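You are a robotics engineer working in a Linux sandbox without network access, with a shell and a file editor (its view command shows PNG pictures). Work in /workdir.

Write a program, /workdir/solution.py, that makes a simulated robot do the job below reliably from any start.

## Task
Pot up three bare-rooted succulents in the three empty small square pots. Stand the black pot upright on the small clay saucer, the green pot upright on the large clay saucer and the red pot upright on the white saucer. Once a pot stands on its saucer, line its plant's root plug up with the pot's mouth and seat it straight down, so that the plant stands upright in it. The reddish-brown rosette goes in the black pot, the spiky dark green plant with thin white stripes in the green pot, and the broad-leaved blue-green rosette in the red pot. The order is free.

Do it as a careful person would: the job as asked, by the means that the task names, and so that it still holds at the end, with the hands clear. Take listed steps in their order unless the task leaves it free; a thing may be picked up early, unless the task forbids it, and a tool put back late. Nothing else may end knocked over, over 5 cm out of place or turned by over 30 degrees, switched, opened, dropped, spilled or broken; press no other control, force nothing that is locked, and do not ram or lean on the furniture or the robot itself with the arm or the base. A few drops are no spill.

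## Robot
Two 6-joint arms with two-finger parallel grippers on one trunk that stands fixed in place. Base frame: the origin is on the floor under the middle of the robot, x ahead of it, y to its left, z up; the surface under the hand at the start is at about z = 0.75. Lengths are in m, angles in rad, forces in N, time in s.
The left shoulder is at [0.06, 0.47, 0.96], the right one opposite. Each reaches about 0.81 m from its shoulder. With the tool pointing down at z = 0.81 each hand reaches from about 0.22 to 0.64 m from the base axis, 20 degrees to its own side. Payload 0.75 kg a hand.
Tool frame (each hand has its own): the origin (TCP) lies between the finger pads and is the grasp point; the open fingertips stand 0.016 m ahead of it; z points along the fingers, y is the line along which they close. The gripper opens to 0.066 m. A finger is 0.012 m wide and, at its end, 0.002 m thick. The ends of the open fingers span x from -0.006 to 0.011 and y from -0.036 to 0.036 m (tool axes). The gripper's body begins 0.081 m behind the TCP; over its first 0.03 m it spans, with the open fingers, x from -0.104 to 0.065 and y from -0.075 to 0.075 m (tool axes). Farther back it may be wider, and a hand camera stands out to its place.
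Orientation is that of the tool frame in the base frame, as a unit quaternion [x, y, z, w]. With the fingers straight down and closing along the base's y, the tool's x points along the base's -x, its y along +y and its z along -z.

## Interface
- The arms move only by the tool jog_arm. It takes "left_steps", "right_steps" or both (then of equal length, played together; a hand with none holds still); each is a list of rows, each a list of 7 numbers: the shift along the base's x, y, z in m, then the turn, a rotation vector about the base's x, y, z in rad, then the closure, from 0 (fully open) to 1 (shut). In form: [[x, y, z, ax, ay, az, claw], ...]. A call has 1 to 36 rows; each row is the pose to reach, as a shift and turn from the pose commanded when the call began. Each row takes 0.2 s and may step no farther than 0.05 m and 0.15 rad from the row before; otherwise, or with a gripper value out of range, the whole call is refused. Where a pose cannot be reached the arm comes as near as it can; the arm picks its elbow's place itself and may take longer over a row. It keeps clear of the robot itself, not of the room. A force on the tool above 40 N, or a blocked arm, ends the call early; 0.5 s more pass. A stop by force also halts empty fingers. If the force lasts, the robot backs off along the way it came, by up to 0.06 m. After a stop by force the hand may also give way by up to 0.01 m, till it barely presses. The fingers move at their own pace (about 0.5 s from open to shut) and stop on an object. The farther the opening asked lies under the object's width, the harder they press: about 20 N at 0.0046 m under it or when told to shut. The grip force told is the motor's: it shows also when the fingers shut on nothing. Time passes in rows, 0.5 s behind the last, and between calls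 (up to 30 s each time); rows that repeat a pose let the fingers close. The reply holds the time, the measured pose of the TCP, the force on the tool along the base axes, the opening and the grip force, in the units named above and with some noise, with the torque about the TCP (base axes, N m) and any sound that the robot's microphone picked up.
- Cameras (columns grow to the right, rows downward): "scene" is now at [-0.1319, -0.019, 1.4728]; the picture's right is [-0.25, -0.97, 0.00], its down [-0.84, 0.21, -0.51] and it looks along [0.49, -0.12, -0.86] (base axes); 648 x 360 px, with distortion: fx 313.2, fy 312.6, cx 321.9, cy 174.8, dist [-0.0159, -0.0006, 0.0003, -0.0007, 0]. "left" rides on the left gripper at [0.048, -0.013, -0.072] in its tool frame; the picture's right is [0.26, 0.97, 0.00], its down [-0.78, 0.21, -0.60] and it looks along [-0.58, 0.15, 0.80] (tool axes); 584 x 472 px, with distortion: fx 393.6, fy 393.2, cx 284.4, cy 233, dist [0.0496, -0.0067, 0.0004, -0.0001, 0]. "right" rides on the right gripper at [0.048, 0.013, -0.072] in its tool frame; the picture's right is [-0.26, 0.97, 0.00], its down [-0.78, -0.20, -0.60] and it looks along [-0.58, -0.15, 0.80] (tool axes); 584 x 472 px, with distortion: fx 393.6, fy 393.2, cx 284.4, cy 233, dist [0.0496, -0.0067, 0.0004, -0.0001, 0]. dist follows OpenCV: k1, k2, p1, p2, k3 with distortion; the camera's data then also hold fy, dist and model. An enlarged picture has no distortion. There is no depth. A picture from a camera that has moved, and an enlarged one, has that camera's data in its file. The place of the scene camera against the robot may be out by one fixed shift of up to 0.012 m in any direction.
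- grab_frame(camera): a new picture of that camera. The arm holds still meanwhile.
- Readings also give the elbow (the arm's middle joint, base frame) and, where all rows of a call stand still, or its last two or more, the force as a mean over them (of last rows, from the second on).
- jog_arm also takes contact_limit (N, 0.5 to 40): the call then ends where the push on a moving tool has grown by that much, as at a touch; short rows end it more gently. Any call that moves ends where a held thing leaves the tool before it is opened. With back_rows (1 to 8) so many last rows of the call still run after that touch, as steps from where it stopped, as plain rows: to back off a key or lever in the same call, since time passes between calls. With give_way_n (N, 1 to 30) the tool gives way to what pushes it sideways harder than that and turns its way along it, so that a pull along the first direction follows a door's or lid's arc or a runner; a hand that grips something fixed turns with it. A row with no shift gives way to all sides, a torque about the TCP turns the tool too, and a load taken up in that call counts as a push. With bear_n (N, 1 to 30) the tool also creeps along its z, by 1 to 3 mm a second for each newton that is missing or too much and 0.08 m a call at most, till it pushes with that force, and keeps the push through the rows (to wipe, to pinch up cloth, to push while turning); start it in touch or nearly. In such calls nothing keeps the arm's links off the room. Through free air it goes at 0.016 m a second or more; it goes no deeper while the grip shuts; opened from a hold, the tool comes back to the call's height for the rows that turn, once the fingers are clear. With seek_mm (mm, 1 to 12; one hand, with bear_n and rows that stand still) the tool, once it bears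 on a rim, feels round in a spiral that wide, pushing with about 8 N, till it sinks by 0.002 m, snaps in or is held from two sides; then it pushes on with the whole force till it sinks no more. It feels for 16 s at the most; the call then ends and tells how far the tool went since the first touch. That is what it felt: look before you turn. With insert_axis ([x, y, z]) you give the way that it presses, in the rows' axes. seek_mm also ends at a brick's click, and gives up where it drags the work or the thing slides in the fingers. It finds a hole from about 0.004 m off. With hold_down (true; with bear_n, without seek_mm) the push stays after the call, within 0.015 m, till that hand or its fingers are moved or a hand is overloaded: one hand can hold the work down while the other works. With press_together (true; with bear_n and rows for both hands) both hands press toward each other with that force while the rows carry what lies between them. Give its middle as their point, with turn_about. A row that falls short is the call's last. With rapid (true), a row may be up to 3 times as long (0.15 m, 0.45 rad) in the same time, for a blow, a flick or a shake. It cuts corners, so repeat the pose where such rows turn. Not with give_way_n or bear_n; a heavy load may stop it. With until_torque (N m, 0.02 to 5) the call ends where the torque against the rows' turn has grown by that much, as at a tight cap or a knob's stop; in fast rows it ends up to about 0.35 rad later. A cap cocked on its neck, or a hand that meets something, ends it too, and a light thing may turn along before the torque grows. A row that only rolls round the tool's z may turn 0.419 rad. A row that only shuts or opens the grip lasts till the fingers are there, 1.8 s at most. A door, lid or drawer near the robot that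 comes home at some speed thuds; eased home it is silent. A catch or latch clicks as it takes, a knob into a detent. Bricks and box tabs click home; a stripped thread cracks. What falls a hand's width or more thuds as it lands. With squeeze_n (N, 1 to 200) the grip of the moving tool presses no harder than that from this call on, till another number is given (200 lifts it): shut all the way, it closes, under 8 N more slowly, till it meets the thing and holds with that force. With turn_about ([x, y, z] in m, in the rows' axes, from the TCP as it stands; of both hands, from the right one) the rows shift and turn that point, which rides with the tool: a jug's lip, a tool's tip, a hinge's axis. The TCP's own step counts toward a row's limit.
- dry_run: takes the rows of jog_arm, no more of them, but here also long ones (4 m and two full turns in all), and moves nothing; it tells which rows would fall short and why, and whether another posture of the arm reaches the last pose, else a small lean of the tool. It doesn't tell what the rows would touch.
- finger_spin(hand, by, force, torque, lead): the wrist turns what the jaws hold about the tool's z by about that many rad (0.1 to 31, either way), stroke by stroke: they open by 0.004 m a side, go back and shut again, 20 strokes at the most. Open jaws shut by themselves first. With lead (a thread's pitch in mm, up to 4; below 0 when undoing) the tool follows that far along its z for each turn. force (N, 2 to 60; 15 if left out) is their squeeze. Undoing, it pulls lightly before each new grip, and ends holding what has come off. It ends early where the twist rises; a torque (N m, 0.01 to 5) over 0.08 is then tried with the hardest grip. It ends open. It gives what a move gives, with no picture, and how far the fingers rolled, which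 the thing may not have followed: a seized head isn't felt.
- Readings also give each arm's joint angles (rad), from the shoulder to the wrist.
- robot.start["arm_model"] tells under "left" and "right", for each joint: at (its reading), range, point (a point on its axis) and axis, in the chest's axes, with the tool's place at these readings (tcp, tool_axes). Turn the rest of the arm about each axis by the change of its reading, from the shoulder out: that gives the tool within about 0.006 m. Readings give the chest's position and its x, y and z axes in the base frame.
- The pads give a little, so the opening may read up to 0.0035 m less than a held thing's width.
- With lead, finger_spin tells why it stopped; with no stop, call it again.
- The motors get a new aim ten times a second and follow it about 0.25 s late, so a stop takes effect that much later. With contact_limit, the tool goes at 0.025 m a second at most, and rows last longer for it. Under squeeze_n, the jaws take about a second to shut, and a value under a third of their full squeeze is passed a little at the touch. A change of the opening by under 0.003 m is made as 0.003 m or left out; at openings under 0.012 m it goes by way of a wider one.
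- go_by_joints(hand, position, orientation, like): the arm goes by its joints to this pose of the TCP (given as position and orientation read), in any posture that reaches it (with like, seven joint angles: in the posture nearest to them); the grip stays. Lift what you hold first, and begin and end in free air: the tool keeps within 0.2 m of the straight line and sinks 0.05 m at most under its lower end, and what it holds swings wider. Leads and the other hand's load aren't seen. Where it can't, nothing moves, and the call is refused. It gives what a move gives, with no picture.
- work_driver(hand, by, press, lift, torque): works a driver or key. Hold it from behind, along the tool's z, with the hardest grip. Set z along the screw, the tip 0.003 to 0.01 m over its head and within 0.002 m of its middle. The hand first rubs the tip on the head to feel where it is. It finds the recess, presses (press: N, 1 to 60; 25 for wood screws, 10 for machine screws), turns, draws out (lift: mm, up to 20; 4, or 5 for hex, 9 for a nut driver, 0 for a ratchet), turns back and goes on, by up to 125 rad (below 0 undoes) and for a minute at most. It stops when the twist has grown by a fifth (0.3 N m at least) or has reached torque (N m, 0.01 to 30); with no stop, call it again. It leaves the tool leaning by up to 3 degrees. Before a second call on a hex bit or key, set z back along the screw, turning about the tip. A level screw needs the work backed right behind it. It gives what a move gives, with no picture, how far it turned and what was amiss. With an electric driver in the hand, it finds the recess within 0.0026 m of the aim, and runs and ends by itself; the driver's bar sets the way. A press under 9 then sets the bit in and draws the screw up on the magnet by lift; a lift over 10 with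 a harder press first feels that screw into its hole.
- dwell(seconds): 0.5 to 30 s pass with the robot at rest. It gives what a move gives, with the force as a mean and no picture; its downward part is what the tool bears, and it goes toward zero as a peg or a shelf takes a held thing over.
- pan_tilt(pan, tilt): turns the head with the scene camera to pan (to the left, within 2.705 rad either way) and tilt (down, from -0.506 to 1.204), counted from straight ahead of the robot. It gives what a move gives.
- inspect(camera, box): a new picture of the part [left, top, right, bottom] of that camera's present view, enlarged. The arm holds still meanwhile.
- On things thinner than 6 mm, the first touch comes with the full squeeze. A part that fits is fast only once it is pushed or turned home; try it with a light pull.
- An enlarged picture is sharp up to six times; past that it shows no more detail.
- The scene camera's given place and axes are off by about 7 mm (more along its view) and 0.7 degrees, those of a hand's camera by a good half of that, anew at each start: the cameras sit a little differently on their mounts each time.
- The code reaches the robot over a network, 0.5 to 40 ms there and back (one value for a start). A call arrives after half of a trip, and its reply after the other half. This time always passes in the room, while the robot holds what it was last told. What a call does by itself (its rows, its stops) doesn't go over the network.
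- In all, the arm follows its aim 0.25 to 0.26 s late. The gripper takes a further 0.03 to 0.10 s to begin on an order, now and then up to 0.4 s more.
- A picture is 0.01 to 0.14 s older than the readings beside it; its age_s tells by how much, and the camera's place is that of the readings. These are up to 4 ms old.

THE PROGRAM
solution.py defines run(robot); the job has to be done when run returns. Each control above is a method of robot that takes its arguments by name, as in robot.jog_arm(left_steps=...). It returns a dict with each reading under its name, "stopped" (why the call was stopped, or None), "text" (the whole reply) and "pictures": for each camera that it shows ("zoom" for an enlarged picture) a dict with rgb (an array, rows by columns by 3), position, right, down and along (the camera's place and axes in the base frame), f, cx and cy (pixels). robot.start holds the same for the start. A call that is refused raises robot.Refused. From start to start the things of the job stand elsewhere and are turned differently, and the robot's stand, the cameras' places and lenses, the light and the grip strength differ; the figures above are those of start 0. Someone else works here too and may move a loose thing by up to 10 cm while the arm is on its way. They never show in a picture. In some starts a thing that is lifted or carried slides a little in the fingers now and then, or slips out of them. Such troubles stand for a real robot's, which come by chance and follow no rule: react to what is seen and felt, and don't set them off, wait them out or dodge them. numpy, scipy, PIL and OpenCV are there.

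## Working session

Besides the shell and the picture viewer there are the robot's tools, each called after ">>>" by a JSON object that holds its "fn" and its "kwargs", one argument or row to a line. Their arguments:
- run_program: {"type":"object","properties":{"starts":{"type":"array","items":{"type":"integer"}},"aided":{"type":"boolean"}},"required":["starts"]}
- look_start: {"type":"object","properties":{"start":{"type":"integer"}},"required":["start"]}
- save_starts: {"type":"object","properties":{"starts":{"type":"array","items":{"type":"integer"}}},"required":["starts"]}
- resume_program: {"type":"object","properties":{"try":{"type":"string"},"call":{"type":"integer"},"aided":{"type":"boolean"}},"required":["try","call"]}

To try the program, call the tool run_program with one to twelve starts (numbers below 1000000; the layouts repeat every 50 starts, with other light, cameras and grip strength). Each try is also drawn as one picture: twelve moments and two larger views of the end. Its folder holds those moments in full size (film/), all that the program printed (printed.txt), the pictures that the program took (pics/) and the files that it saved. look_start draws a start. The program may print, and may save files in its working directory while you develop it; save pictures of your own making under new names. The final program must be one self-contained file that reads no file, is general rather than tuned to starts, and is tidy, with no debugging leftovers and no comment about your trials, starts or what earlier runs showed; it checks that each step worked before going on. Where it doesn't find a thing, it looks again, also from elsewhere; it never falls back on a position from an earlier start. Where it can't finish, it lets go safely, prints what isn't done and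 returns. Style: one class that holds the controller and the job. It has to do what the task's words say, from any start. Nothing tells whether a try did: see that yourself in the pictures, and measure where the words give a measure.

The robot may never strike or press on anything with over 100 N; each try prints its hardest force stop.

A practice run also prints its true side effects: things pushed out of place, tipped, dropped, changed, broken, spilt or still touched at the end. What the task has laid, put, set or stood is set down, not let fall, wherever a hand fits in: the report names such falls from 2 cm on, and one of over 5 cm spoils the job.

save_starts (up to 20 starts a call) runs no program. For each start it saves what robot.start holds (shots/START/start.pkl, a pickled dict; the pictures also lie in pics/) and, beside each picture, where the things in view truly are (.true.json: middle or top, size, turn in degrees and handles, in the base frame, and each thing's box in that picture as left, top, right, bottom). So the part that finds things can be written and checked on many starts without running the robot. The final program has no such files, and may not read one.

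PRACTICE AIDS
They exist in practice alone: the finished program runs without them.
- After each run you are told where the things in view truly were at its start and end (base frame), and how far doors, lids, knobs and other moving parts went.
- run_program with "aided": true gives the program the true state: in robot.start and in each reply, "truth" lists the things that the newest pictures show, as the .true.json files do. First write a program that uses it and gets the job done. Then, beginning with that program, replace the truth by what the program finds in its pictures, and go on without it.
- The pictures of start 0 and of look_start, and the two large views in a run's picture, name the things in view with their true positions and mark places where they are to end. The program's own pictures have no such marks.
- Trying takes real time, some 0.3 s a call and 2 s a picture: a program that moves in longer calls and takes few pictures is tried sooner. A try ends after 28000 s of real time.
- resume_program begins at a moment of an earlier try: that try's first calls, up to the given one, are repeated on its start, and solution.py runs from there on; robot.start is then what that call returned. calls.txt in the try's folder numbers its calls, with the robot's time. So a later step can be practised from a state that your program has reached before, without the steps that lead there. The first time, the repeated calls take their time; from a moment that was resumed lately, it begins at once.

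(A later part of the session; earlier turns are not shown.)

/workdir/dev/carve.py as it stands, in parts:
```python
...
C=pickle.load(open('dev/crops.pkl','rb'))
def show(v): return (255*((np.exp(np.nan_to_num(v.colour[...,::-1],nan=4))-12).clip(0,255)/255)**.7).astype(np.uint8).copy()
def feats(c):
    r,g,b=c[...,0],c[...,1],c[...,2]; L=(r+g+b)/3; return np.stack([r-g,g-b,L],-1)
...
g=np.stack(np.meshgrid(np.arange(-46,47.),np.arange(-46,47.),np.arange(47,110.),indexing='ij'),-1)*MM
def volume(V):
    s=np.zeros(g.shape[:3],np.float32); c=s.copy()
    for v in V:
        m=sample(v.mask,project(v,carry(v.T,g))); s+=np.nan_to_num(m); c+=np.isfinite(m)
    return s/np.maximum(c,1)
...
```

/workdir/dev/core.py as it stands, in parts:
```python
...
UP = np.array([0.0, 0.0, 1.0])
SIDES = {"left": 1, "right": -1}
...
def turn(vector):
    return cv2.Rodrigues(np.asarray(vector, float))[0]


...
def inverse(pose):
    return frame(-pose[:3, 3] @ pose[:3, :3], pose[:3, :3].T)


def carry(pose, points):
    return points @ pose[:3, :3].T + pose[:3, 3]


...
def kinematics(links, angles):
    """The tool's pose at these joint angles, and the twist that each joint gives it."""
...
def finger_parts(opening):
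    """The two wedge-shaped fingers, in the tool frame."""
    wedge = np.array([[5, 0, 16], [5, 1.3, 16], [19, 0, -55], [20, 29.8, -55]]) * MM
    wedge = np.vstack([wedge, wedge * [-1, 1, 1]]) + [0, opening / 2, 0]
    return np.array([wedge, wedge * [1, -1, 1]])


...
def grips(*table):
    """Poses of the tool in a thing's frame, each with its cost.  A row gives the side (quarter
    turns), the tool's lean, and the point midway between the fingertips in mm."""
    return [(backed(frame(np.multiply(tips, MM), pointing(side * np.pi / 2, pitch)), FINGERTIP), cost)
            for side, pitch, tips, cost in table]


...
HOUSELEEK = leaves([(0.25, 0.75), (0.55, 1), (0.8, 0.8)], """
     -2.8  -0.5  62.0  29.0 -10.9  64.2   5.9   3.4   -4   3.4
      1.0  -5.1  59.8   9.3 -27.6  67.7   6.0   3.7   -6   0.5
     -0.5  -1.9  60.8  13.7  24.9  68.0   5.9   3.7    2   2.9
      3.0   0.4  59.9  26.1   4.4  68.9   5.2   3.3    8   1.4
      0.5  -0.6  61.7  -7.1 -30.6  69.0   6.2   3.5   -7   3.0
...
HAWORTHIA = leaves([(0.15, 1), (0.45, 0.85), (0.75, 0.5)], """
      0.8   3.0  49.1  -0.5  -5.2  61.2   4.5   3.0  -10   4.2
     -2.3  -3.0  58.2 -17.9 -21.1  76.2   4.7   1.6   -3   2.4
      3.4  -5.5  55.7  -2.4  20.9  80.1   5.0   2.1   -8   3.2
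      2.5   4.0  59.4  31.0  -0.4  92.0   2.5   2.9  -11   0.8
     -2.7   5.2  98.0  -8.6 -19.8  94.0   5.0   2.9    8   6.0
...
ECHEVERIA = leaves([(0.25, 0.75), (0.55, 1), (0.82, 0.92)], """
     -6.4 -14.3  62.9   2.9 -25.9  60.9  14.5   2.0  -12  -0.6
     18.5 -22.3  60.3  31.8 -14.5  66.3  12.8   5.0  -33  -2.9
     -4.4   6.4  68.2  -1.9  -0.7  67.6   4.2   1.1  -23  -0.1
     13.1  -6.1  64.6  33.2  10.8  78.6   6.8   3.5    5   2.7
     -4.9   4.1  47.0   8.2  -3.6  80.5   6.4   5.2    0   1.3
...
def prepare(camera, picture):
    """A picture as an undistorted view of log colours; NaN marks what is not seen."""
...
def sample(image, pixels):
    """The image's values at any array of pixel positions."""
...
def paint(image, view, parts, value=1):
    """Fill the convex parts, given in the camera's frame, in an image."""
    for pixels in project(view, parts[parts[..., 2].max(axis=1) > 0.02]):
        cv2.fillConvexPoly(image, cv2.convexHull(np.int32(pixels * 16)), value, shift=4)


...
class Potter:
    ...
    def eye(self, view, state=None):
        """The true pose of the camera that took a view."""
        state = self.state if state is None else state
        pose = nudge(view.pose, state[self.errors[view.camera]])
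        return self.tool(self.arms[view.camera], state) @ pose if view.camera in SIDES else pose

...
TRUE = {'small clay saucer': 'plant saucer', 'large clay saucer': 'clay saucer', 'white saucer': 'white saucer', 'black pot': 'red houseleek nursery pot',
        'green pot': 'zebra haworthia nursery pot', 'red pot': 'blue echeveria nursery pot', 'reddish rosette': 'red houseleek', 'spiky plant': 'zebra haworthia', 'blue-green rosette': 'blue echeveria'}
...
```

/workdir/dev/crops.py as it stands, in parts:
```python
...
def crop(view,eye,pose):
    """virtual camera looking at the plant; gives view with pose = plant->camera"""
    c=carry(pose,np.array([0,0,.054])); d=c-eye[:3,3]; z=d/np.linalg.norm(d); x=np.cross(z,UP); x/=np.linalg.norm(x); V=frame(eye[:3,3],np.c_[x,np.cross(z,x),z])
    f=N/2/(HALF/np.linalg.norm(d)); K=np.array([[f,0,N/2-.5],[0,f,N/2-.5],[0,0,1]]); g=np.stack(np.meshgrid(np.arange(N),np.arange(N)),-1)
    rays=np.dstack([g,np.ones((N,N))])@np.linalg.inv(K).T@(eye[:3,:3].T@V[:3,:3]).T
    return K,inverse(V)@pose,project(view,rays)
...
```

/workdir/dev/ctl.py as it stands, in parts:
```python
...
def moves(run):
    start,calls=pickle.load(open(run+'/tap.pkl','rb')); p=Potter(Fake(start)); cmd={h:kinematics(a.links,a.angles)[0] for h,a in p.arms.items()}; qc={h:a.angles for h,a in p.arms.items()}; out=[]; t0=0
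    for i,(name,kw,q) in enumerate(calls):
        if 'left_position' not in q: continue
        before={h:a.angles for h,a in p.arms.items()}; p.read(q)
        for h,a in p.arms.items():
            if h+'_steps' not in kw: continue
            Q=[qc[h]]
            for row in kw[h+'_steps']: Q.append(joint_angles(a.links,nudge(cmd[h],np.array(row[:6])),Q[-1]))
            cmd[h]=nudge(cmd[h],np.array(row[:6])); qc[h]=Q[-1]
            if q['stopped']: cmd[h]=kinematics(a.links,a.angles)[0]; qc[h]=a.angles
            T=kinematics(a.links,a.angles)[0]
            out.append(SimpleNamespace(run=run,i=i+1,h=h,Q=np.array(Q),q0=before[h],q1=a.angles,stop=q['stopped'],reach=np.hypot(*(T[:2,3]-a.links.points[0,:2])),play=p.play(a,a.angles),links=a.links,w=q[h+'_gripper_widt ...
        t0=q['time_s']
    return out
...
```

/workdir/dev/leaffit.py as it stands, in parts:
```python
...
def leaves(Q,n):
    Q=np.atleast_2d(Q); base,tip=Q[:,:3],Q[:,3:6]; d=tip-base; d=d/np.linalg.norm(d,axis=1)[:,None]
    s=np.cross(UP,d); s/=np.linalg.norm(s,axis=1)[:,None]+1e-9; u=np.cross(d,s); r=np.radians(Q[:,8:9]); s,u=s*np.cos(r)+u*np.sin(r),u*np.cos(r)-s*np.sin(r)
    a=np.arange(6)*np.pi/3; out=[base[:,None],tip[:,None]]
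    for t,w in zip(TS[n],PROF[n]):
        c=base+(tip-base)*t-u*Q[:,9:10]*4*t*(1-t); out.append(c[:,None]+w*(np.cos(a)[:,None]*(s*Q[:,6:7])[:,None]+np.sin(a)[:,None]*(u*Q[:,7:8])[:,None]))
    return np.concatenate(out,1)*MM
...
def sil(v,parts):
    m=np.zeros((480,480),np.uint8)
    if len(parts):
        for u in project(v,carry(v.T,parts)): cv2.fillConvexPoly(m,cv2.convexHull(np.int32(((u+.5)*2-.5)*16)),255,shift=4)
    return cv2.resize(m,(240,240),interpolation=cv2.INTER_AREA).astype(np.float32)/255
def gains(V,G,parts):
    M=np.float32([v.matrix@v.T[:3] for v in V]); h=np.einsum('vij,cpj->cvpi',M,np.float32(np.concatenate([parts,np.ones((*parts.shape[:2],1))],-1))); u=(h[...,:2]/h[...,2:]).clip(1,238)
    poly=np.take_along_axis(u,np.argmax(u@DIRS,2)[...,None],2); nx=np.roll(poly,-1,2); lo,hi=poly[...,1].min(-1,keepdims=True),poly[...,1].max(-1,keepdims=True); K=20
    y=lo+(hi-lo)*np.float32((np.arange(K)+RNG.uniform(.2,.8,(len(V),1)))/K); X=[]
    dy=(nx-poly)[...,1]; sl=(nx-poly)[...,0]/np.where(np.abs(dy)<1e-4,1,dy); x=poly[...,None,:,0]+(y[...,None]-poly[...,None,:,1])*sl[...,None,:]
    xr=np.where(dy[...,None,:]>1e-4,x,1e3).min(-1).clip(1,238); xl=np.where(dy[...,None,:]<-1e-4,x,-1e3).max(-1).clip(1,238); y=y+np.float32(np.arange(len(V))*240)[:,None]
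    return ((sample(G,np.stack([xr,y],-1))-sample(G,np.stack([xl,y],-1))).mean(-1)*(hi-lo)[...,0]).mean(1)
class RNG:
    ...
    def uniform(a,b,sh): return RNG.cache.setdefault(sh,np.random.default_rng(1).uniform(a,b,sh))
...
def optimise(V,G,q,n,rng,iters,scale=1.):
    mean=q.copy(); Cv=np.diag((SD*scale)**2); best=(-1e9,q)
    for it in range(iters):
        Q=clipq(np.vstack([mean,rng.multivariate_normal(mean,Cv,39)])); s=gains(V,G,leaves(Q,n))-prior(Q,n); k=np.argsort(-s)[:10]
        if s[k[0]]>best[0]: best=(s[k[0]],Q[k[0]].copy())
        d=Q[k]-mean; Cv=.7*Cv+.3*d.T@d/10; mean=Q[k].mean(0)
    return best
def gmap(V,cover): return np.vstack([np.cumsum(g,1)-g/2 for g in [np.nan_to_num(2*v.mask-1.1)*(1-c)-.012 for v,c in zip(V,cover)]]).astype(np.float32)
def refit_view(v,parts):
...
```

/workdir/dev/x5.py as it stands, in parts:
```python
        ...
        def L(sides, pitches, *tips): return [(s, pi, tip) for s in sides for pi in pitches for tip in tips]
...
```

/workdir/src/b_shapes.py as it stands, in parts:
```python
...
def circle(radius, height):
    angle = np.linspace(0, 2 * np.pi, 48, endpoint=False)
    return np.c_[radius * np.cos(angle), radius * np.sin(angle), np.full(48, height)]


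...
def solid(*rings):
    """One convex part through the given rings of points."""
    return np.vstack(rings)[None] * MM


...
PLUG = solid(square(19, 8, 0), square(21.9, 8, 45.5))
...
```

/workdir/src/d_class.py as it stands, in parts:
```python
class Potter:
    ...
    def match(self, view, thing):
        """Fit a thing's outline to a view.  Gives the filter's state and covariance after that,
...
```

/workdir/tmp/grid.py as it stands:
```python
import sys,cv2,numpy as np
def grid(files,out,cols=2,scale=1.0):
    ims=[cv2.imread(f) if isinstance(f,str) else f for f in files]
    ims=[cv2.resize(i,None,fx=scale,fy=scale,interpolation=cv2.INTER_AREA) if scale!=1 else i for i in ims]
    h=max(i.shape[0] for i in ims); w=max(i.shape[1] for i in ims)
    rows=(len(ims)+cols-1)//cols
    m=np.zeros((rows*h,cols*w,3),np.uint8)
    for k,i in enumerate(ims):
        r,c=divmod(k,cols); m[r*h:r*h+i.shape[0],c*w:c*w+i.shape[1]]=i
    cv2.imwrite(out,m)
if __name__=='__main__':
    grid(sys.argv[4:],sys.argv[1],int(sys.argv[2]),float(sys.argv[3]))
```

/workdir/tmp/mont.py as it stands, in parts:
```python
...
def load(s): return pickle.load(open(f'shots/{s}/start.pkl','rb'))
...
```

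```bash
cd /workdir; cat dev/crops.py; cat dev/prune.py | head -30; python3 dev/lg.py 018_start2 19 26 m; python3 dev/lg.py 018_start4 131 143 m
```

```text
import sys,glob; sys.path[:0]=['dev','tmp']
from core import *
from grid import grid
def unpack(q):
    q=dict(q)
    if q.get('pictures'): q['pictures']={k:dict(p,rgb=cv2.imdecode(p['rgb'],1)) for k,p in q['pictures'].items()}
    return q
class Fake:
    def __init__(s,start): s.start=start
N=240; HALF=.066
def crop(view,eye,pose):
    """virtual camera looking at the plant; gives view with pose = plant->camera"""
    c=carry(pose,np.array([0,0,.054])); d=c-eye[:3,3]; z=d/np.linalg.norm(d); x=np.cross(z,UP); x/=np.linalg.norm(x); V=frame(eye[:3,3],np.c_[x,np.cross(z,x),z])
    f=N/2/(HALF/np.linalg.norm(d)); K=np.array([[f,0,N/2-.5],[0,f,N/2-.5],[0,0,1]]); g=np.stack(np.meshgrid(np.arange(N),np.arange(N)),-1)
    rays=np.dstack([g,np.ones((N,N))])@np.linalg.inv(K).T@(eye[:3,:3].T@V[:3,:3]).T
    return K,inverse(V)@pose,project(view,rays)
if __name__=='__main__':
    out={}
    for run in sorted(glob.glob('runs/012_*')):
        start,calls=pickle.load(open(run+'/tap.pkl','rb')); f=Fake(start); p=Potter(f); tap=Tap.__new__(Tap); tap.truth={}; tap.calls=[]; tap.note(start); init=False
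        for i,(name,kw,q) in enumerate(calls):
            tap.note(q)
            if name!='grab_frame': p.read(q); continue
            q=unpack(q); f.grab_frame=lambda camera:q; v=p.picture(kw['camera'])
            for t in p.things:
                T=true_pose(tap.truth[TRUE[t.name]])
                if not t.known or np.abs(between(T,t.base)).max()>1e-4:
                    if t.known: print(run,i,'moved',t.name,mmdeg(between(t.base,T)))
                    p.assume(t,T,[.0004,.0004,.0002,.001,.001,.006])
            if kw['camera']=='scene': continue
            p.track(v,p.arms[kw['camera']].fingers); n=sum(p.track(v,t) for t in sorted(p.things,key=lambda t:t.period or 0) if (t.period or 0)<6)
            if 'tag' not in kw: continue
            t=[t for t in p.things if t.name==kw['tag']][0]; K,T,uv=crop(v,p.eye(v),p.pose(t)); pose,idx,tw=p.linearise(v,t,p.state); sd=np.sqrt(np.diag(tw@p.covariance[np.ix_(idx,idx)]@tw.T))
            out.setdefault(t.name,[]).append(SimpleNamespace(matrix=K,T=T,colour=sample(p.unhidden(v,t),uv),src=(run,i),sd=np.linalg.norm(sd[:2]),hand=True))
    import vis; VW=pickle.load(open('dev/views.pkl','rb'))
    for n,V in VW.items():
        name=[k for k,v in TRUE.items() if v==n][0]
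        for v in V:
            w=SimpleNamespace(matrix=np.array([[v.f[0],0,v.c[0]],[0,v.f[1],v.c[1]],[0,0,1]])); col=vis.logimg(v.rgb); col[v.ok==0]=np.nan
            K,T,uv=crop(w,frame(v.p,v.R),frame([*OFF[n],0])); out[name].append(SimpleNamespace(matrix=K,T=T,colour=sample(col,uv),src=v.src,sd=v.sd,hand=v.src[2]!='scene'))
    pickle.dump(out,open('dev/crops.pkl','wb'))
    for i,(n,V) in enumerate(out.items()):
        for v in V: e=inverse(v.T)[:3,3]-[0,0,.054]; v.az=np.degrees(np.arctan2(e[1],e[0])); v.el=np.degrees(np.arcsin(e[2]/np.linalg.norm(e)))
        V=sorted([v for v in V if v.el<42],key=lambda v:v.az); print(n,len(out[n]),len(V)); ims=[]
        for v in V[::max(1,len(V)//7)][:7]:
            im=(255*((np.exp(np.nan_to_num(v.colour[...,::-1],nan=4))-12).clip(0,255)/255)**.7).astype(np.uint8).copy(); cv2.putText(im,f'{v.az:.0f} {v.el:.0f} {v.sd*1e3:.1f}',(2,12),0,.4,(0,255,255))
            for u in project(v,carry(v.T,PLUG[0])): cv2.circle(im,tuple(np.int32(np.round(u))),1,(255,255,0),-1)
            ims.append(im)
        grid(ims,f'tmp/p{i}.png',7,1)
    grid([f'tmp/p{i}.png' for i in range(3)],'tmp/g.png',1,1)
import sys; sys.path[:0]=['dev','tmp']
import leaffit as lf
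from leaffit import *
out={}
for i,n in enumerate(C):
    Q,V=pickle.load(open(f'dev/leaf{i}.pkl','rb')); rng=np.random.default_rng(1)
    lf.WMAX,lf.TMAX,lf.ZMAX,lf.RMAX={'r':(7,4,86,15),'s':(5,3,106,15),'b':(15,9,94,80)}[n[0]]
    def score(k): return gains(V,gmap(V,[sil(v,leaves(np.delete(Q,k,0),n)) for v in V]),leaves(Q[k],n))[0]
    while True:
        s=[score(k) for k in range(len(Q))]
        if min(s)>6: break
        Q=np.delete(Q,np.argmin(s),0)
    if i==2: Q=np.vstack([Q,[0,0,56,22,-4,80,6,6,0,0]])
    for k in list(range(len(Q)))[::-1]:
        b,Q[k]=optimise(V,gmap(V,[sil(v,leaves(np.delete(Q,k,0),n)) for v in V]),Q[k],n,rng,20,.4)
    print(n,len(Q),np.sort([score(k) for k in range(len(Q))]).round(0)); out[n]=(Q,V)
pickle.dump(out,open('dev/leaves.pkl','wb'))

19 GRIP 0 66.0
20 R [0.7 -3.3 67.2] err [-0.6 0.4 -0.7 -0.1 -0.1 0. ] w 66.0
21 R [4.6 0.2 1.5] err [-0.2 -0.1 -1.9 -0.2 0.3 0.1] w 66.0
23 R [-0.4 3.5 -60. ] err [0.8 5.4 19.9 1.4 -0.4 0.6] w 66.0
24 GRIP 0 66.0
25 R [-0.4 -5.8 79.8] err [1.7 -0.6 -2.6 -0.2 0.2 -0.2] w 66.0
26 R [-2.8 -18.1 -38.1] err [-1.4 -0.8 -1. -0.1 -0.2 0. ] w 66.0

131 R [-16.4 -6.7 -3.4] err [0.8 -0.8 -1.5 -0.4 0.1 0.3] w 65.7
133 R [27.8 -5.3 -58.5] err [-1. 3.9 5.4 1.1 -0.4 0. ] w 65.9
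134 R [1. -3.9 -5.4] err [0. -2.4 -4.1 -0.5 0.1 0. ] w 65.7
135 R [-0. 2.4 4.1] err [0.1 -1.6 -1.4 -0.5 0.1 0. ] w 65.7
136 R [-0.1 1.6 1.4] err [1.1 1.5 0.9 0.2 -0.2 -0.2] w 65.7
137 R [-1.1 -1.5 -0.9] err [-0.6 -0.7 0.7 0.1 0.1 0. ] w 65.7
139 GRIP 1.0 56.2
140 R [0. 0. 15.] err [-0.7 -0.6 -0. -0.1 0.1 -0.2] w 40.7
141 GRIP 0 65.7
142 R [-33.7 7.3 72.2] err [-0.4 -1.9 -1. -0.4 0.4 -0.3] w 65.7
143 R [20.7 47.5 -3.8] err [0. 0.4 -1. -0.2 0. 0.3] w 65.7
```

```bash
cd /workdir; cat > dev/crops2.py <<'EOF'
import sys,glob; sys.path[:0]=['dev','tmp']
from core import *
from grid import grid
from crops import crop
out={}
for run in sorted(glob.glob('runs/01[78]_*')):
    start,calls=pickle.load(open(run+'/tap.pkl','rb')); W=pickle.load(open(run+'/views.pkl','rb'))
    for n,T,tool,w,tr in W:
        if tr['tilt']>0: continue
        name,kw,q=calls[n-1]; pic=dict(q['pictures'][kw['camera']]); pic['rgb']=cv2.imdecode(pic['rgb'],1); v=prepare(kw['camera'],pic)
        now=[t for t in q['truth'] if t['name']==tr['name']]
        if not now or now[0]['tilt']>0: continue
        m=np.zeros(v.colour.shape[:2],np.uint8); paint(m,v,carry(tool,finger_parts(w))); v.colour[cv2.dilate(m,np.ones((13,13),np.uint8))>0]=np.nan
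        K,T2,uv=crop(v,inverse(T),np.eye(4)); e=inverse(T)[:3,3]-[0,0,.054]
        out.setdefault([k for k,x in TRUE.items() if x==tr['name']][0],[]).append(SimpleNamespace(matrix=K,T=T2,colour=sample(v.colour,uv),src=(run,n),sd=.001,hand=True,az=np.degrees(np.arctan2(e[1],e[0])),el=np.degrees(np.arcsin(e[2]/np.linalg.norm(e))),d=np.linalg.norm(e)))
pickle.dump(out,open('dev/crops2.pkl','wb')); print({k:len(v) for k,v in out.items()})
V=sorted(out['blue-green rosette'],key=lambda v:v.az); C=pickle.load(open('dev/crops.pkl','rb'))['blue-green rosette']; print(len(C)); ims=[]
for v in V[::len(V)//7][:7]+C[::len(C)//7][:7]:
    im=(255*((np.exp(np.nan_to_num(v.colour[...,::-1],nan=4))-12).clip(0,255)/255)**.7).astype(np.uint8).copy()
    phi=v.colour@np.float32([-1,1,0]); phi=np.nan_to_num(phi,nan=-.3); ims.append(np.vstack([im,cv2.applyColorMap(np.uint8((phi.clip(-.3,.3)+.3)/.6*255),cv2.COLORMAP_TURBO)]))
grid(ims,'tmp/g.png',7,1)
EOF
python3 dev/crops2.py
```

```text
{'spiky plant': 57, 'blue-green rosette': 84, 'reddish rosette': 93}
83
```

View /workdir/tmp/g.png

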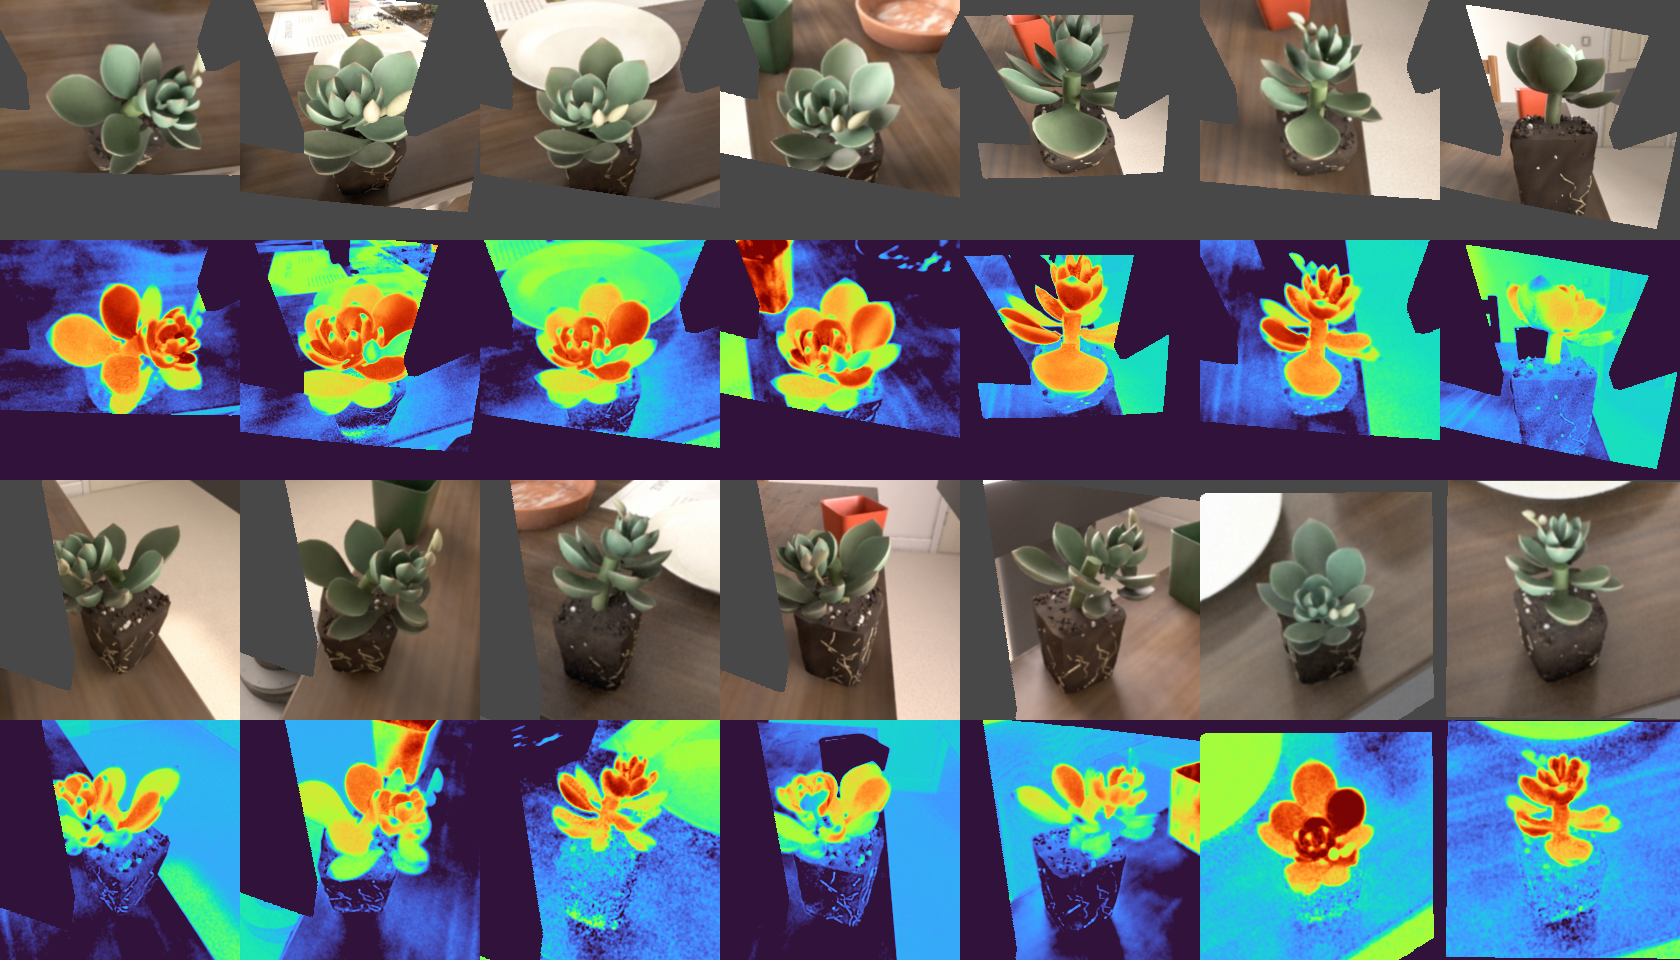

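```bash
cd /workdir; cat > dev/leaffit2.py <<'EOF'
import sys; sys.path[:0]=['dev','tmp']
import carve
import leaffit as lf
from leaffit import *
n='blue-green rosette'; lf.WMAX,lf.TMAX,lf.ZMAX,lf.RMAX=15,7,96,80
HULL=solid(circle(22,46),circle(40,60),circle(41,85),circle(36,97))+[.003,-.003,0]
def mask1(v):
    phi=v.colour@np.float32([-1,1,0]); ok=np.isfinite(phi); m=np.zeros(phi.shape,np.uint8); paint(m,v,carry(v.T,HULL)); m=m>0
    p=np.zeros(phi.shape,np.uint8); paint(p,v,carry(v.T,PLUG)); L=v.colour.mean(-1)
    out=ok&~m; dark=out&(L<np.percentile(L[out],50))&(phi<np.percentile(phi[out],70)); bg=np.median(phi[dark if dark.sum()>50 else out])
    top=np.percentile(phi[m&ok],92); soft=np.clip((phi-bg)/(top-bg+1e-6)*5-1.1,0,1)
    F=feats(v.colour)*[1,1,.3]; lo=np.nanmin(F,(0,1)); I=np.int32((np.nan_to_num(F-lo))/.02).clip(0,79); H=[]
    for s in (m&ok&(soft>.5),out):
        h=np.zeros((80,80,80),np.float32); np.add.at(h,tuple(I[s].T),1/max(s.sum(),1)); H.append(ndimage.gaussian_filter(h,1.0)[tuple(np.moveaxis(I,-1,0))]+1e-7)
    post=H[0]/(H[0]+H[1]); return np.where(ok,soft*np.clip(post*3-1.5,0,1)*m,np.nan).astype(np.float32)
if __name__=='__main__':
    Q,V=pickle.load(open('dev/leaves.pkl','rb'))[n]; rng=np.random.default_rng(0)
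    V=[v for v in C[n] if v.sd<.003]+[v for v in pickle.load(open('dev/crops2.pkl','rb'))[n] if v.d>.085][::2]; print(len(V),flush=True)
    for v in V: v.mask=mask1(v); v.T0=v.T.copy(); v.x=np.zeros(4)
    for v in V: refit_view(v,leaves(Q,n))
    for rnd in range(7):
        vol=volume(V)
        while len(Q)<min(22,16+2*rnd):
            cover=[sil(v,leaves(Q,n)) for v in V]; G=gmap(V,cover)
            P=g[vol>.55]*1e3; tips=P[rng.choice(len(P),900)]; base=tips+rng.normal(0,9,tips.shape); base[:,2]=base[:,2].clip(48,92)
            cand=np.c_[base,tips,np.tile([5,2.5,0,0.],(len(tips),1))]; s=np.concatenate([gains(V,G,leaves(c,n)) for c in np.array_split(cand,20)])
            Q=np.vstack([Q,max((optimise(V,G,cand[k],n,rng,20) for k in np.argsort(-s)[:2]),key=lambda b:b[0])[1]])
        sc=[]
        for k in range(len(Q)):
            b,Q[k]=optimise(V,gmap(V,[sil(v,leaves(np.delete(Q,k,0),n)) for v in V]),Q[k],n,rng,22,1 if rnd<5 else .4); sc.append(b)
        parts=leaves(Q,n); iou=[]
        for v in V:
            refit_view(v,parts); S=sil(v,parts); iou.append(np.nansum(np.minimum(S,v.mask))/np.nansum(np.maximum(S,v.mask)))
        print(rnd,len(Q),len(V),'iou',np.round(np.percentile(iou,[10,50,90]),3)*100,np.sort(sc).round(0)[:8],flush=True)
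        if rnd in (1,3): V=[v for v,i in zip(V,iou) if i>np.percentile(iou,10)]
        if rnd<6: Q=np.delete(Q,np.argsort(sc)[:2],0)
        pickle.dump((Q,V),open('dev/leafE.pkl','wb'))
    print('done')
EOF
nohup python3 dev/leaffit2.py > tmp/lf2.txt 2>&1 &
sleep 100; cat tmp/lf2.txt
```

```text
118
0 16 118 iou [64.3 80.7 92.1] [ -0.   5.   8.  14.  55.  67.  72. 156.]
1 18 118 iou [65.  81.8 92.5] [ 2.  7.  8. 12. 19. 29. 63. 76.]
```

```bash
cd /workdir; cat tmp/lf2.txt; cat > tmp/t14.py <<'EOF'
import re,glob,numpy as np,sys
np.set_printoptions(precision=1,suppress=True)
for pat in sys.argv[1:]:
    R=[]
    for f in glob.glob(f'runs/{pat}/log.txt'):
        for l in open(f):
            m=re.match(r'(\d+)   move (\w+) \[(.*?)\] err \[(.*?)\] w (.*)',l)
            if m: R.append([*map(float,m[3].split()),*map(float,m[4].split()),float(m[5])])
    R=np.array(R); d=np.linalg.norm(R[:,:3],axis=1)
    for tag,s in (('small<6',d<6),('6-25',(d>=6)&(d<25)),('descent',(R[:,2]<-25)&(d<100)),('up',(R[:,2]>25)&(d<100)),('long',d>=100)):
        e=R[s,3:6]; print(pat,tag,s.sum(),'xy p50/90/99',np.percentile(np.hypot(*e[:,:2].T),[50,90,99]),'z mean %.1f'%e[:,2].mean(),np.percentile(np.abs(e[:,2]),[50,90,99]),'rot',np.percentile(np.linalg.norm(R[s,6:9],axis=1),[50,90,99]))
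EOF
python3 tmp/t14.py '016*' '018*'
```

```text
118
0 16 118 iou [64.3 80.7 92.1] [ -0.   5.   8.  14.  55.  67.  72. 156.]
1 18 118 iou [65.  81.8 92.5] [ 2.  7.  8. 12. 19. 29. 63. 76.]
2 20 106 iou [72.2 83.3 93.5] [ 4.  5.  9. 10. 15. 17. 21. 60.]
016* small<6 41 xy p50/90/99 [0.9 1.7 2.5] z mean -0.6 [0.6 2.4 4.6] rot [0.3 0.5 0.5]
016* 6-25 20 xy p50/90/99 [0.9 2.1 2.7] z mean -0.2 [1.2 2.  2.1] rot [0.2 0.5 0.9]
016* descent 20 xy p50/90/99 [1.1 2.9 4.6] z mean -0.4 [1.1 2.6 5. ] rot [0.3 0.7 0.9]
016* up 11 xy p50/90/99 [1.7 2.5 4.1] z mean -1.3 [1.5 4.1 4.5] rot [0.4 0.7 0.8]
016* long 28 xy p50/90/99 [2.8 4.2 5.6] z mean 0.5 [ 4.6  9.  14.9] rot [1.1 2.5 2.8]
018* small<6 150 xy p50/90/99 [1.1 2.1 2.9] z mean -0.1 [0.6 2.1 3. ] rot [0.3 0.5 1. ]
018* 6-25 306 xy p50/90/99 [1. 2. 3.] z mean 0.1 [0.6 2.1 2.9] rot [0.3 0.5 0.7]
018* descent 76 xy p50/90/99 [1.  2.1 7.5] z mean 0.6 [ 0.7  1.9 19.8] rot [0.4 0.6 1.3]
018* up 73 xy p50/90/99 [1.2 2.2 3. ] z mean -0.5 [0.8 2.5 4.7] rot [0.4 0.7 0.8]
018* long 32 xy p50/90/99 [1.6 2.2 2.4] z mean -1.2 [1.4 2.9 3.3] rot [0.4 0.8 1. ]
```

```bash
cd /workdir; sed -i 's/play=p.play(a,a.angles)/play=p.friction(a,a.angles)[0]/' dev/ctl.py; cat > tmp/t15.py <<'EOF'
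import sys; sys.path[:0]=['dev','tmp']
from ctl import *
from scipy.optimize import least_squares
np.set_printoptions(precision=1,suppress=True)
D=[]
for r in sorted(glob.glob('runs/018*')+glob.glob('runs/017*')):
    M=moves(r)
    for m in M:
        m.R=np.array([np.hypot(*(kinematics(m.links,q)[0][:2,3]-m.links.points[0,:2])) for q in m.Q-m.Q[0]+m.q0]); m.J=kinematics(m.links,m.q1)[1][:3]
    D+=[S for S in [[m for m in M if m.h==h] for h in SIDES] if len(S)>60]
pickle.dump(D,open('tmp/D.pkl','wb'))
def sim(S,j,x,pull):
    s=0; E=[]
    for m in S:
        if m.stop: s=0; E.append(0); continue
        P=(x[0]+x[1]*m.R)*1e-3; C=m.Q[:,j]-m.Q[0,j]+x[2]*1e-3*(m.R-m.R[0])+s; q=0
        for c,p in zip(C,P): q=min(max(q,c-p),c+p)
        got=(m.q1-m.q0)[j]; E.append(got-q); edge=abs(C[-1]-q)>p-1e-4; want=C[-1]-q; s=np.clip(C[-1]-got,-p,p)
        if edge: s+=pull*(want-s)
    return np.array(E)*1e3
for j,x0 in ((0,[2,0,0]),(1,[7,29,50]),(2,[6,0,0]),(3,[1.5,0,0]),(4,[3,0,0]),(5,[2,0,0])):
    st=lambda e:'rms %.1f p50 %.1f p95 %.1f'%(np.sqrt(np.mean(e**2)),*np.percentile(np.abs(e),[50,95]))
    lever=np.mean([np.hypot(*m.J[:2,j]) for S in D for m in S])
    print(j,'xy lever %.2f'%lever,'now',st(np.concatenate([sim(S,j,x0,.7) for S in D])))
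    for pull in (0,.5,1):
        f=lambda x:np.concatenate([sim(S,j,x,pull) for S in D]); r=least_squares(f,np.add(x0,[0,0,1.]),loss='soft_l1',f_scale=2,x_scale=[1,3,10]); print('   pull',pull,r.x,st(f(r.x)))
    rs=[least_squares(lambda x:sim(S,j,[x[0],r.x[1],r.x[2]],1),r.x[:1],loss='soft_l1',f_scale=2) for S in D]; print('   per run',np.array([q.x[0] for q in rs]),st(np.concatenate([q.fun for q in rs])))
EOF
python3 tmp/t15.py; cat tmp/lf2.txt | tail -4
```

```text
0 xy lever 0.35 now rms 4.0 p50 1.5 p95 7.4
   pull 0 [ 5.2 -5.7 37.7] rms 3.9 p50 1.6 p95 7.1
   pull 0.5 [ 4.4 -4.9 37.6] rms 3.8 p50 1.5 p95 7.0
   pull 1 [ 3.2 -3.3 45.6] rms 3.9 p50 1.6 p95 7.2
   per run [2.8 3.7 3.  3.3 4.3 2.9 3.  3.6 2.8] rms 3.8 p50 1.6 p95 7.1
1 xy lever 0.13 now rms 5.6 p50 2.6 p95 10.2
   pull 0 [ 10.8  22.2 142.9] rms 5.7 p50 2.5 p95 9.8
   pull 0.5 [ 10.9  20.8 119.6] rms 5.4 p50 2.5 p95 9.5
   pull 1 [ 9.6 22.2 85.2] rms 5.6 p50 2.7 p95 10.5
   per run [ 9.6  9.9 10.6 10.6  8.6 10.4  9.4  7.5 11.1] rms 5.3 p50 2.5 p95 9.7
2 xy lever 0.40 now rms 7.0 p50 3.3 p95 10.9
   pull 0 [ 3.2 12.5 47.7] rms 7.0 p50 3.1 p95 10.9
   pull 0.5 [ 3.2  9.3 82.9] rms 6.7 p50 3.2 p95 9.8
   pull 1 [ 2.1  9.6 94.2] rms 7.0 p50 3.3 p95 10.9
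   per run [2.8 3.3 1.6 0.6 2.8 1.7 1.4 1.4 2.8] rms 6.9 p50 3.2 p95 10.8
3 xy lever 0.14 now rms 95.2 p50 3.5 p95 18.7
   pull 0 [  3.1  -0.6 -68.1] rms 95.0 p50 3.5 p95 18.3
   pull 0.5 [  3.5  -2.3 -74.6] rms 95.0 p50 3.4 p95 18.3
   pull 1 [  2.5  -1.3 -54.2] rms 95.1 p50 3.4 p95 18.4
   per run [1.  3.2 6.2 3.2 1.5 2.2 0.6 3.9 2.6] rms 95.0 p50 3.2 p95 17.9
4 xy lever 0.19 now rms 68.5 p50 3.0 p95 11.0
   pull 0 [  6.9  -8.7 -80.1] rms 68.8 p50 3.0 p95 10.6
   pull 0.5 [  5.9  -7.  -79. ] rms 68.8 p50 3.0 p95 10.4
   pull 1 [  5.2  -7.4 -78.2] rms 68.8 p50 3.0 p95 10.6
   per run [5.4 5.7 5.  4.8 5.3 5.5 5.1 4.8 4.8] rms 68.8 p50 3.1 p95 10.6
5 xy lever 0.00 now rms 91.7 p50 4.6 p95 20.4
   pull 0 [ 3.8 -1.8 57.8] rms 91.7 p50 4.7 p95 20.0
   pull 0.5 [ 5.2 -6.1 52.9] rms 91.6 p50 4.6 p95 20.0
   pull 1 [ 4.  -4.8 40.6] rms 91.5 p50 4.6 p95 20.5
   per run [-1.1  4.5  8.6  4.3  4.2  2.   2.8  7.9  3.2] rms 91.5 p50 4.3 p95 20.2
0 16 118 iou [64.3 80.7 92.1] [ -0.   5.   8.  14.  55.  67.  72. 156.]
1 18 118 iou [65.  81.8 92.5] [ 2.  7.  8. 12. 19. 29. 63. 76.]
2 20 106 iou [72.2 83.3 93.5] [ 4.  5.  9. 10. 15. 17. 21. 60.]
3 22 106 iou [72.2 83.3 93.7] [ 1.  5.  5. 11. 12. 13. 17. 19.]
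```

```bash
cd /workdir; sleep 150; cat tmp/lf2.txt | tail -4; cat > tmp/t16.py <<'EOF'
import sys; sys.path[:0]=['dev','tmp']
from leaffit2 import *
Q,V=pickle.load(open('dev/leafE.pkl','rb')); parts=leaves(Q,n); ims=[]
for v in V: e=inverse(v.T)[:3,3]-[0,0,.054]; v.az=np.arctan2(e[1],e[0])
V=sorted(V,key=lambda v:v.az)
for v in V[::len(V)//14][:14]:
    im=cv2.resize(show(v),None,fx=1.05,fy=1.05); S=cv2.resize(sil(v,parts),None,fx=1.05,fy=1.05); im[cv2.Canny(np.uint8(S>.5)*255,10,20)>0]=(0,255,255); ims.append(im)
grid(ims,'tmp/g.png',7,1); print(np.round(Q[np.argsort(Q[:,5])],0).astype(int))
EOF
python3 tmp/t16.py
```

```text
4 22 95 iou [75.4 85.4 93.6] [ 2.  4.  6. 10. 13. 15. 15. 19.]
5 22 95 iou [75.4 85.4 93.6] [ 0.  4.  6. 10. 12. 13. 15. 22.]
6 22 95 iou [75.5 85.5 93.7] [ 4.  6.  6.  9. 11. 13. 15. 24.]
done
[[ -5  -4  52   2   5  54   6   3 -10   2]
 [ 13 -10  59   3 -15  55   4   3 -12  -2]
 [ -7 -15  65   1 -28  61  13   4 -17   1]
 [ 24 -25  60  25 -19  63   7   1  -9   0]
 [ -6  -2  68  -1   8  64   4   2 -14   0]
 [ 21  -2  64  21 -14  64   3   1   2   0]
 [ 17 -22  65  29 -17  64  14   5 -42   0]
 [ 34 -14  61  27 -16  66   7   2 -12   0]
 [ -6 -26  78   3 -18  68   2   1 -14  -1]
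 [ 27 -11  61  32   5  71   7   4  17   2]
 [ 12  -6  65  33  11  80   6   4  17   3]
 [  7 -11  89   7  -3  80   3   1  12  -1]
 [ -4   3  48   9  -4  81   6   5  -9   0]
 [  9  -6  64 -13 -21  83  10   5 -19   3]
 [ 14   1  66  20  24  83   6   4   7   4]
 [ 14  17  76   8  23  85   2   1   9   0]
 [ -2   2  62 -32   8  85  13   6  -9  -2]
 [ 10 -16  88  15 -14  85   6   1 -42   0]
 [ 35   8  97  30  -3  88   3   3  40   2]
 [  8   3  63  -2  24  89  11   5   2   1]
 [ 30  -5  62  24 -21  90   7   4 -67   5]
 [  7   1  79  27 -14  92  14   5  16   2]]
```

View /workdir/tmp/g.png

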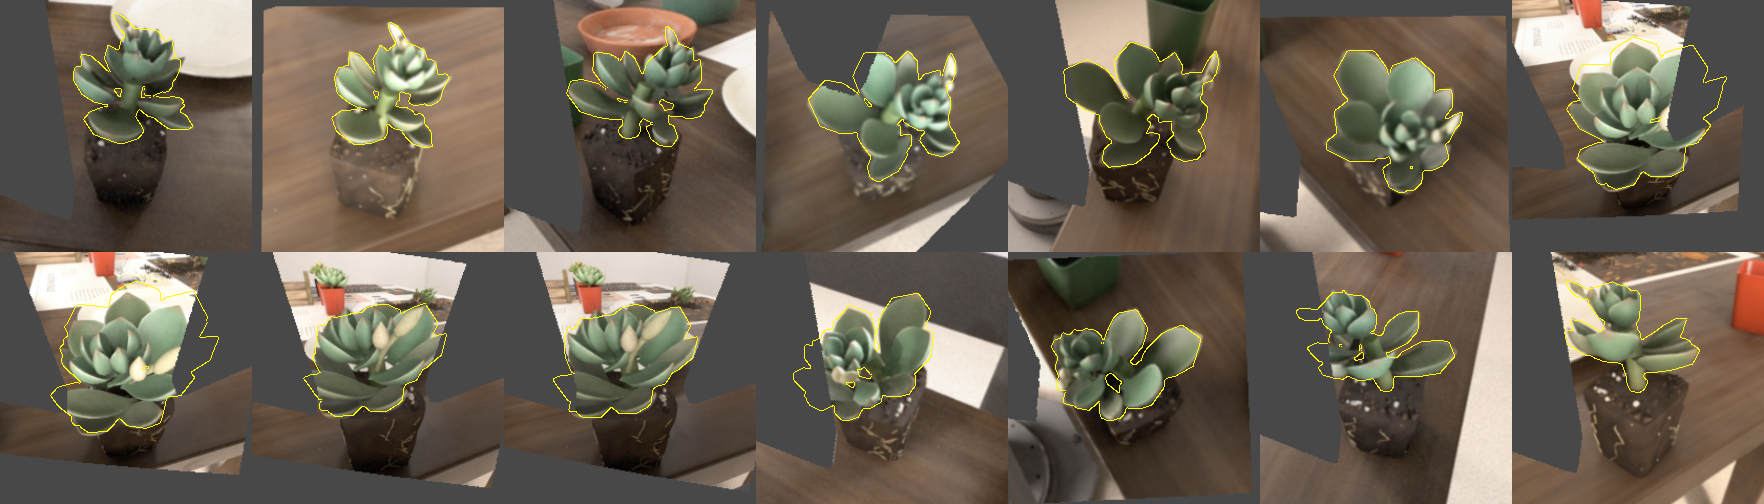

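```bash
cd /workdir; cp dev/leaves.pkl dev/leaves_v1.pkl; cat > tmp/t17.py <<'EOF'
import sys; sys.path[:0]=['dev','tmp']
from leaffit2 import *
Q,V=pickle.load(open('dev/leafE.pkl','rb'))
def score(k): return gains(V,gmap(V,[sil(v,leaves(np.delete(Q,k,0),n)) for v in V]),leaves(Q[k],n))[0]
while True:
    s=[score(k) for k in range(len(Q))]
    if min(s)>8: break
    Q=np.delete(Q,np.argmin(s),0)
print(len(Q),'mean view shift',np.mean([v.T[:3,:3].T@(v.T-v.T0)[:3,3]*1e3 for v in V],0),np.mean([v.x[3] for v in V]))
L=pickle.load(open('dev/leaves.pkl','rb')); L[n]=(Q,V); pickle.dump(L,open('dev/leaves.pkl','wb'))
EOF
python3 tmp/t17.py; python3 dev/table.py; python3 dev/mk.py; cat > tmp/t18.py <<'EOF'
import sys; sys.path[:0]=['dev','tmp']
from core import *
def dense(parts):
    rng=np.random.default_rng(0); i,j=rng.integers(0,parts.shape[1],(2,300)); t=rng.uniform(0,1,(300,1))
    return np.vstack([parts.reshape(-1,3),(parts[:,i]*t+parts[:,j]*(1-t)).reshape(-1,3)])
for name,L in (('HOU',HOUSELEEK),('HAW',HAWORTHIA),('ECH',ECHEVERIA)):
    P=dense(L)
    for side in range(4):
        row=''
        for pitch in (.05,.25,.45,.6):
            row+=' |'
            for al in (-5,0,5):
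                g=grips((side,pitch,turn(side*np.pi/2*UP)@[al,0,40],0))[0][0]; q=carry(inverse(g),P)*1e3; half=np.interp(-q[:,2],[-16,55],[5,19])+2.5
                y=q[np.abs(q[:,0])<half,1]; lo,hi=min(y.min(),-22),max(y.max(),22); row+=' %4.1f@%+2.0f'%(33-(hi-lo)/2,(hi+lo)/2)
        print(name,side,row)
EOF
python3 tmp/t18.py
```

```text
19 mean view shift [ 0.7 -0.9  1.3] 0.2578947368421053
HOU 0  |  4.3@-2  4.3@-2  5.2@-3 |  4.3@-2  4.3@-2  4.3@-2 |  4.3@-2  4.3@-2  4.3@-2 |  6.8@+1  4.3@-2  4.3@-2
HOU 1  |  6.1@-2  6.1@-2  7.9@-1 |  6.1@-2  6.1@-2  6.1@-2 |  6.1@-2  6.1@-2  6.1@-2 |  6.1@-2  6.1@-2  6.1@-2
HOU 2  |  6.3@+2  4.3@+2  4.3@+2 |  6.8@+1  6.3@+2  5.2@+3 |  6.8@+1  6.8@+1  6.3@+2 |  6.8@+1  6.8@+1  6.8@+1
HOU 3  |  7.9@+1  6.1@+2  6.1@+2 |  9.0@+2  8.0@+1  6.5@+3 |  9.9@+1  8.9@+2  7.9@+1 | 11.0@+0  8.9@+2  8.9@+2
HAW 0  |  1.9@-2  1.9@-2  1.9@-2 |  2.4@-3  1.9@-2  1.9@-2 |  6.9@-4  6.9@-4  2.9@-3 |  6.9@-4  6.9@-4  6.9@-4
HAW 1  |  1.1@-2  1.1@-2  1.1@-2 |  1.1@-2  1.1@-2  1.1@-2 |  9.9@+1  6.8@-2  3.0@-2 |  9.9@+1  9.9@+1  8.4@-1
HAW 2  |  1.9@+2  1.9@+2  1.9@+2 |  3.9@+3  2.8@+1  1.9@+2 |  6.2@+5  6.2@+5  4.5@+3 |  6.2@+5  6.2@+5  6.2@+5
HAW 3  |  1.1@+2  1.1@+2  1.1@+2 |  7.9@+2  1.1@+2  1.1@+2 | 11.0@+0 11.0@+0  5.9@+2 | 11.0@+0 11.0@+0 11.0@+0
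ECH 0  |  4.4@-3  4.4@-3  5.4@-2 |  5.2@-4  4.4@-3  4.4@-3 |  6.1@-5  6.1@-5  5.2@-4 |  6.1@-5  6.1@-5  6.1@-5
ECH 1  | -1.6@-2 -1.6@-2 -1.6@-2 | -0.5@-3 -0.8@-3 -1.6@-2 |  4.5@-5 -0.0@-3 -0.8@-3 |  5.2@-6  4.1@-7 -0.3@-3
ECH 2  |  5.6@+2  4.4@+3  4.4@+3 |  6.2@+1  5.6@+2  4.4@+3 |  6.4@+1  6.3@+1  5.6@+2 |  7.2@+2  7.2@+2  6.3@+1
ECH 3  | -1.6@+2 -1.6@+2 -1.6@+2 | -1.6@+2 -1.6@+2 -1.6@+2 |  1.6@+2 -1.6@+2 -1.6@+2 |  6.9@+2  2.0@+3 -1.6@+2
```

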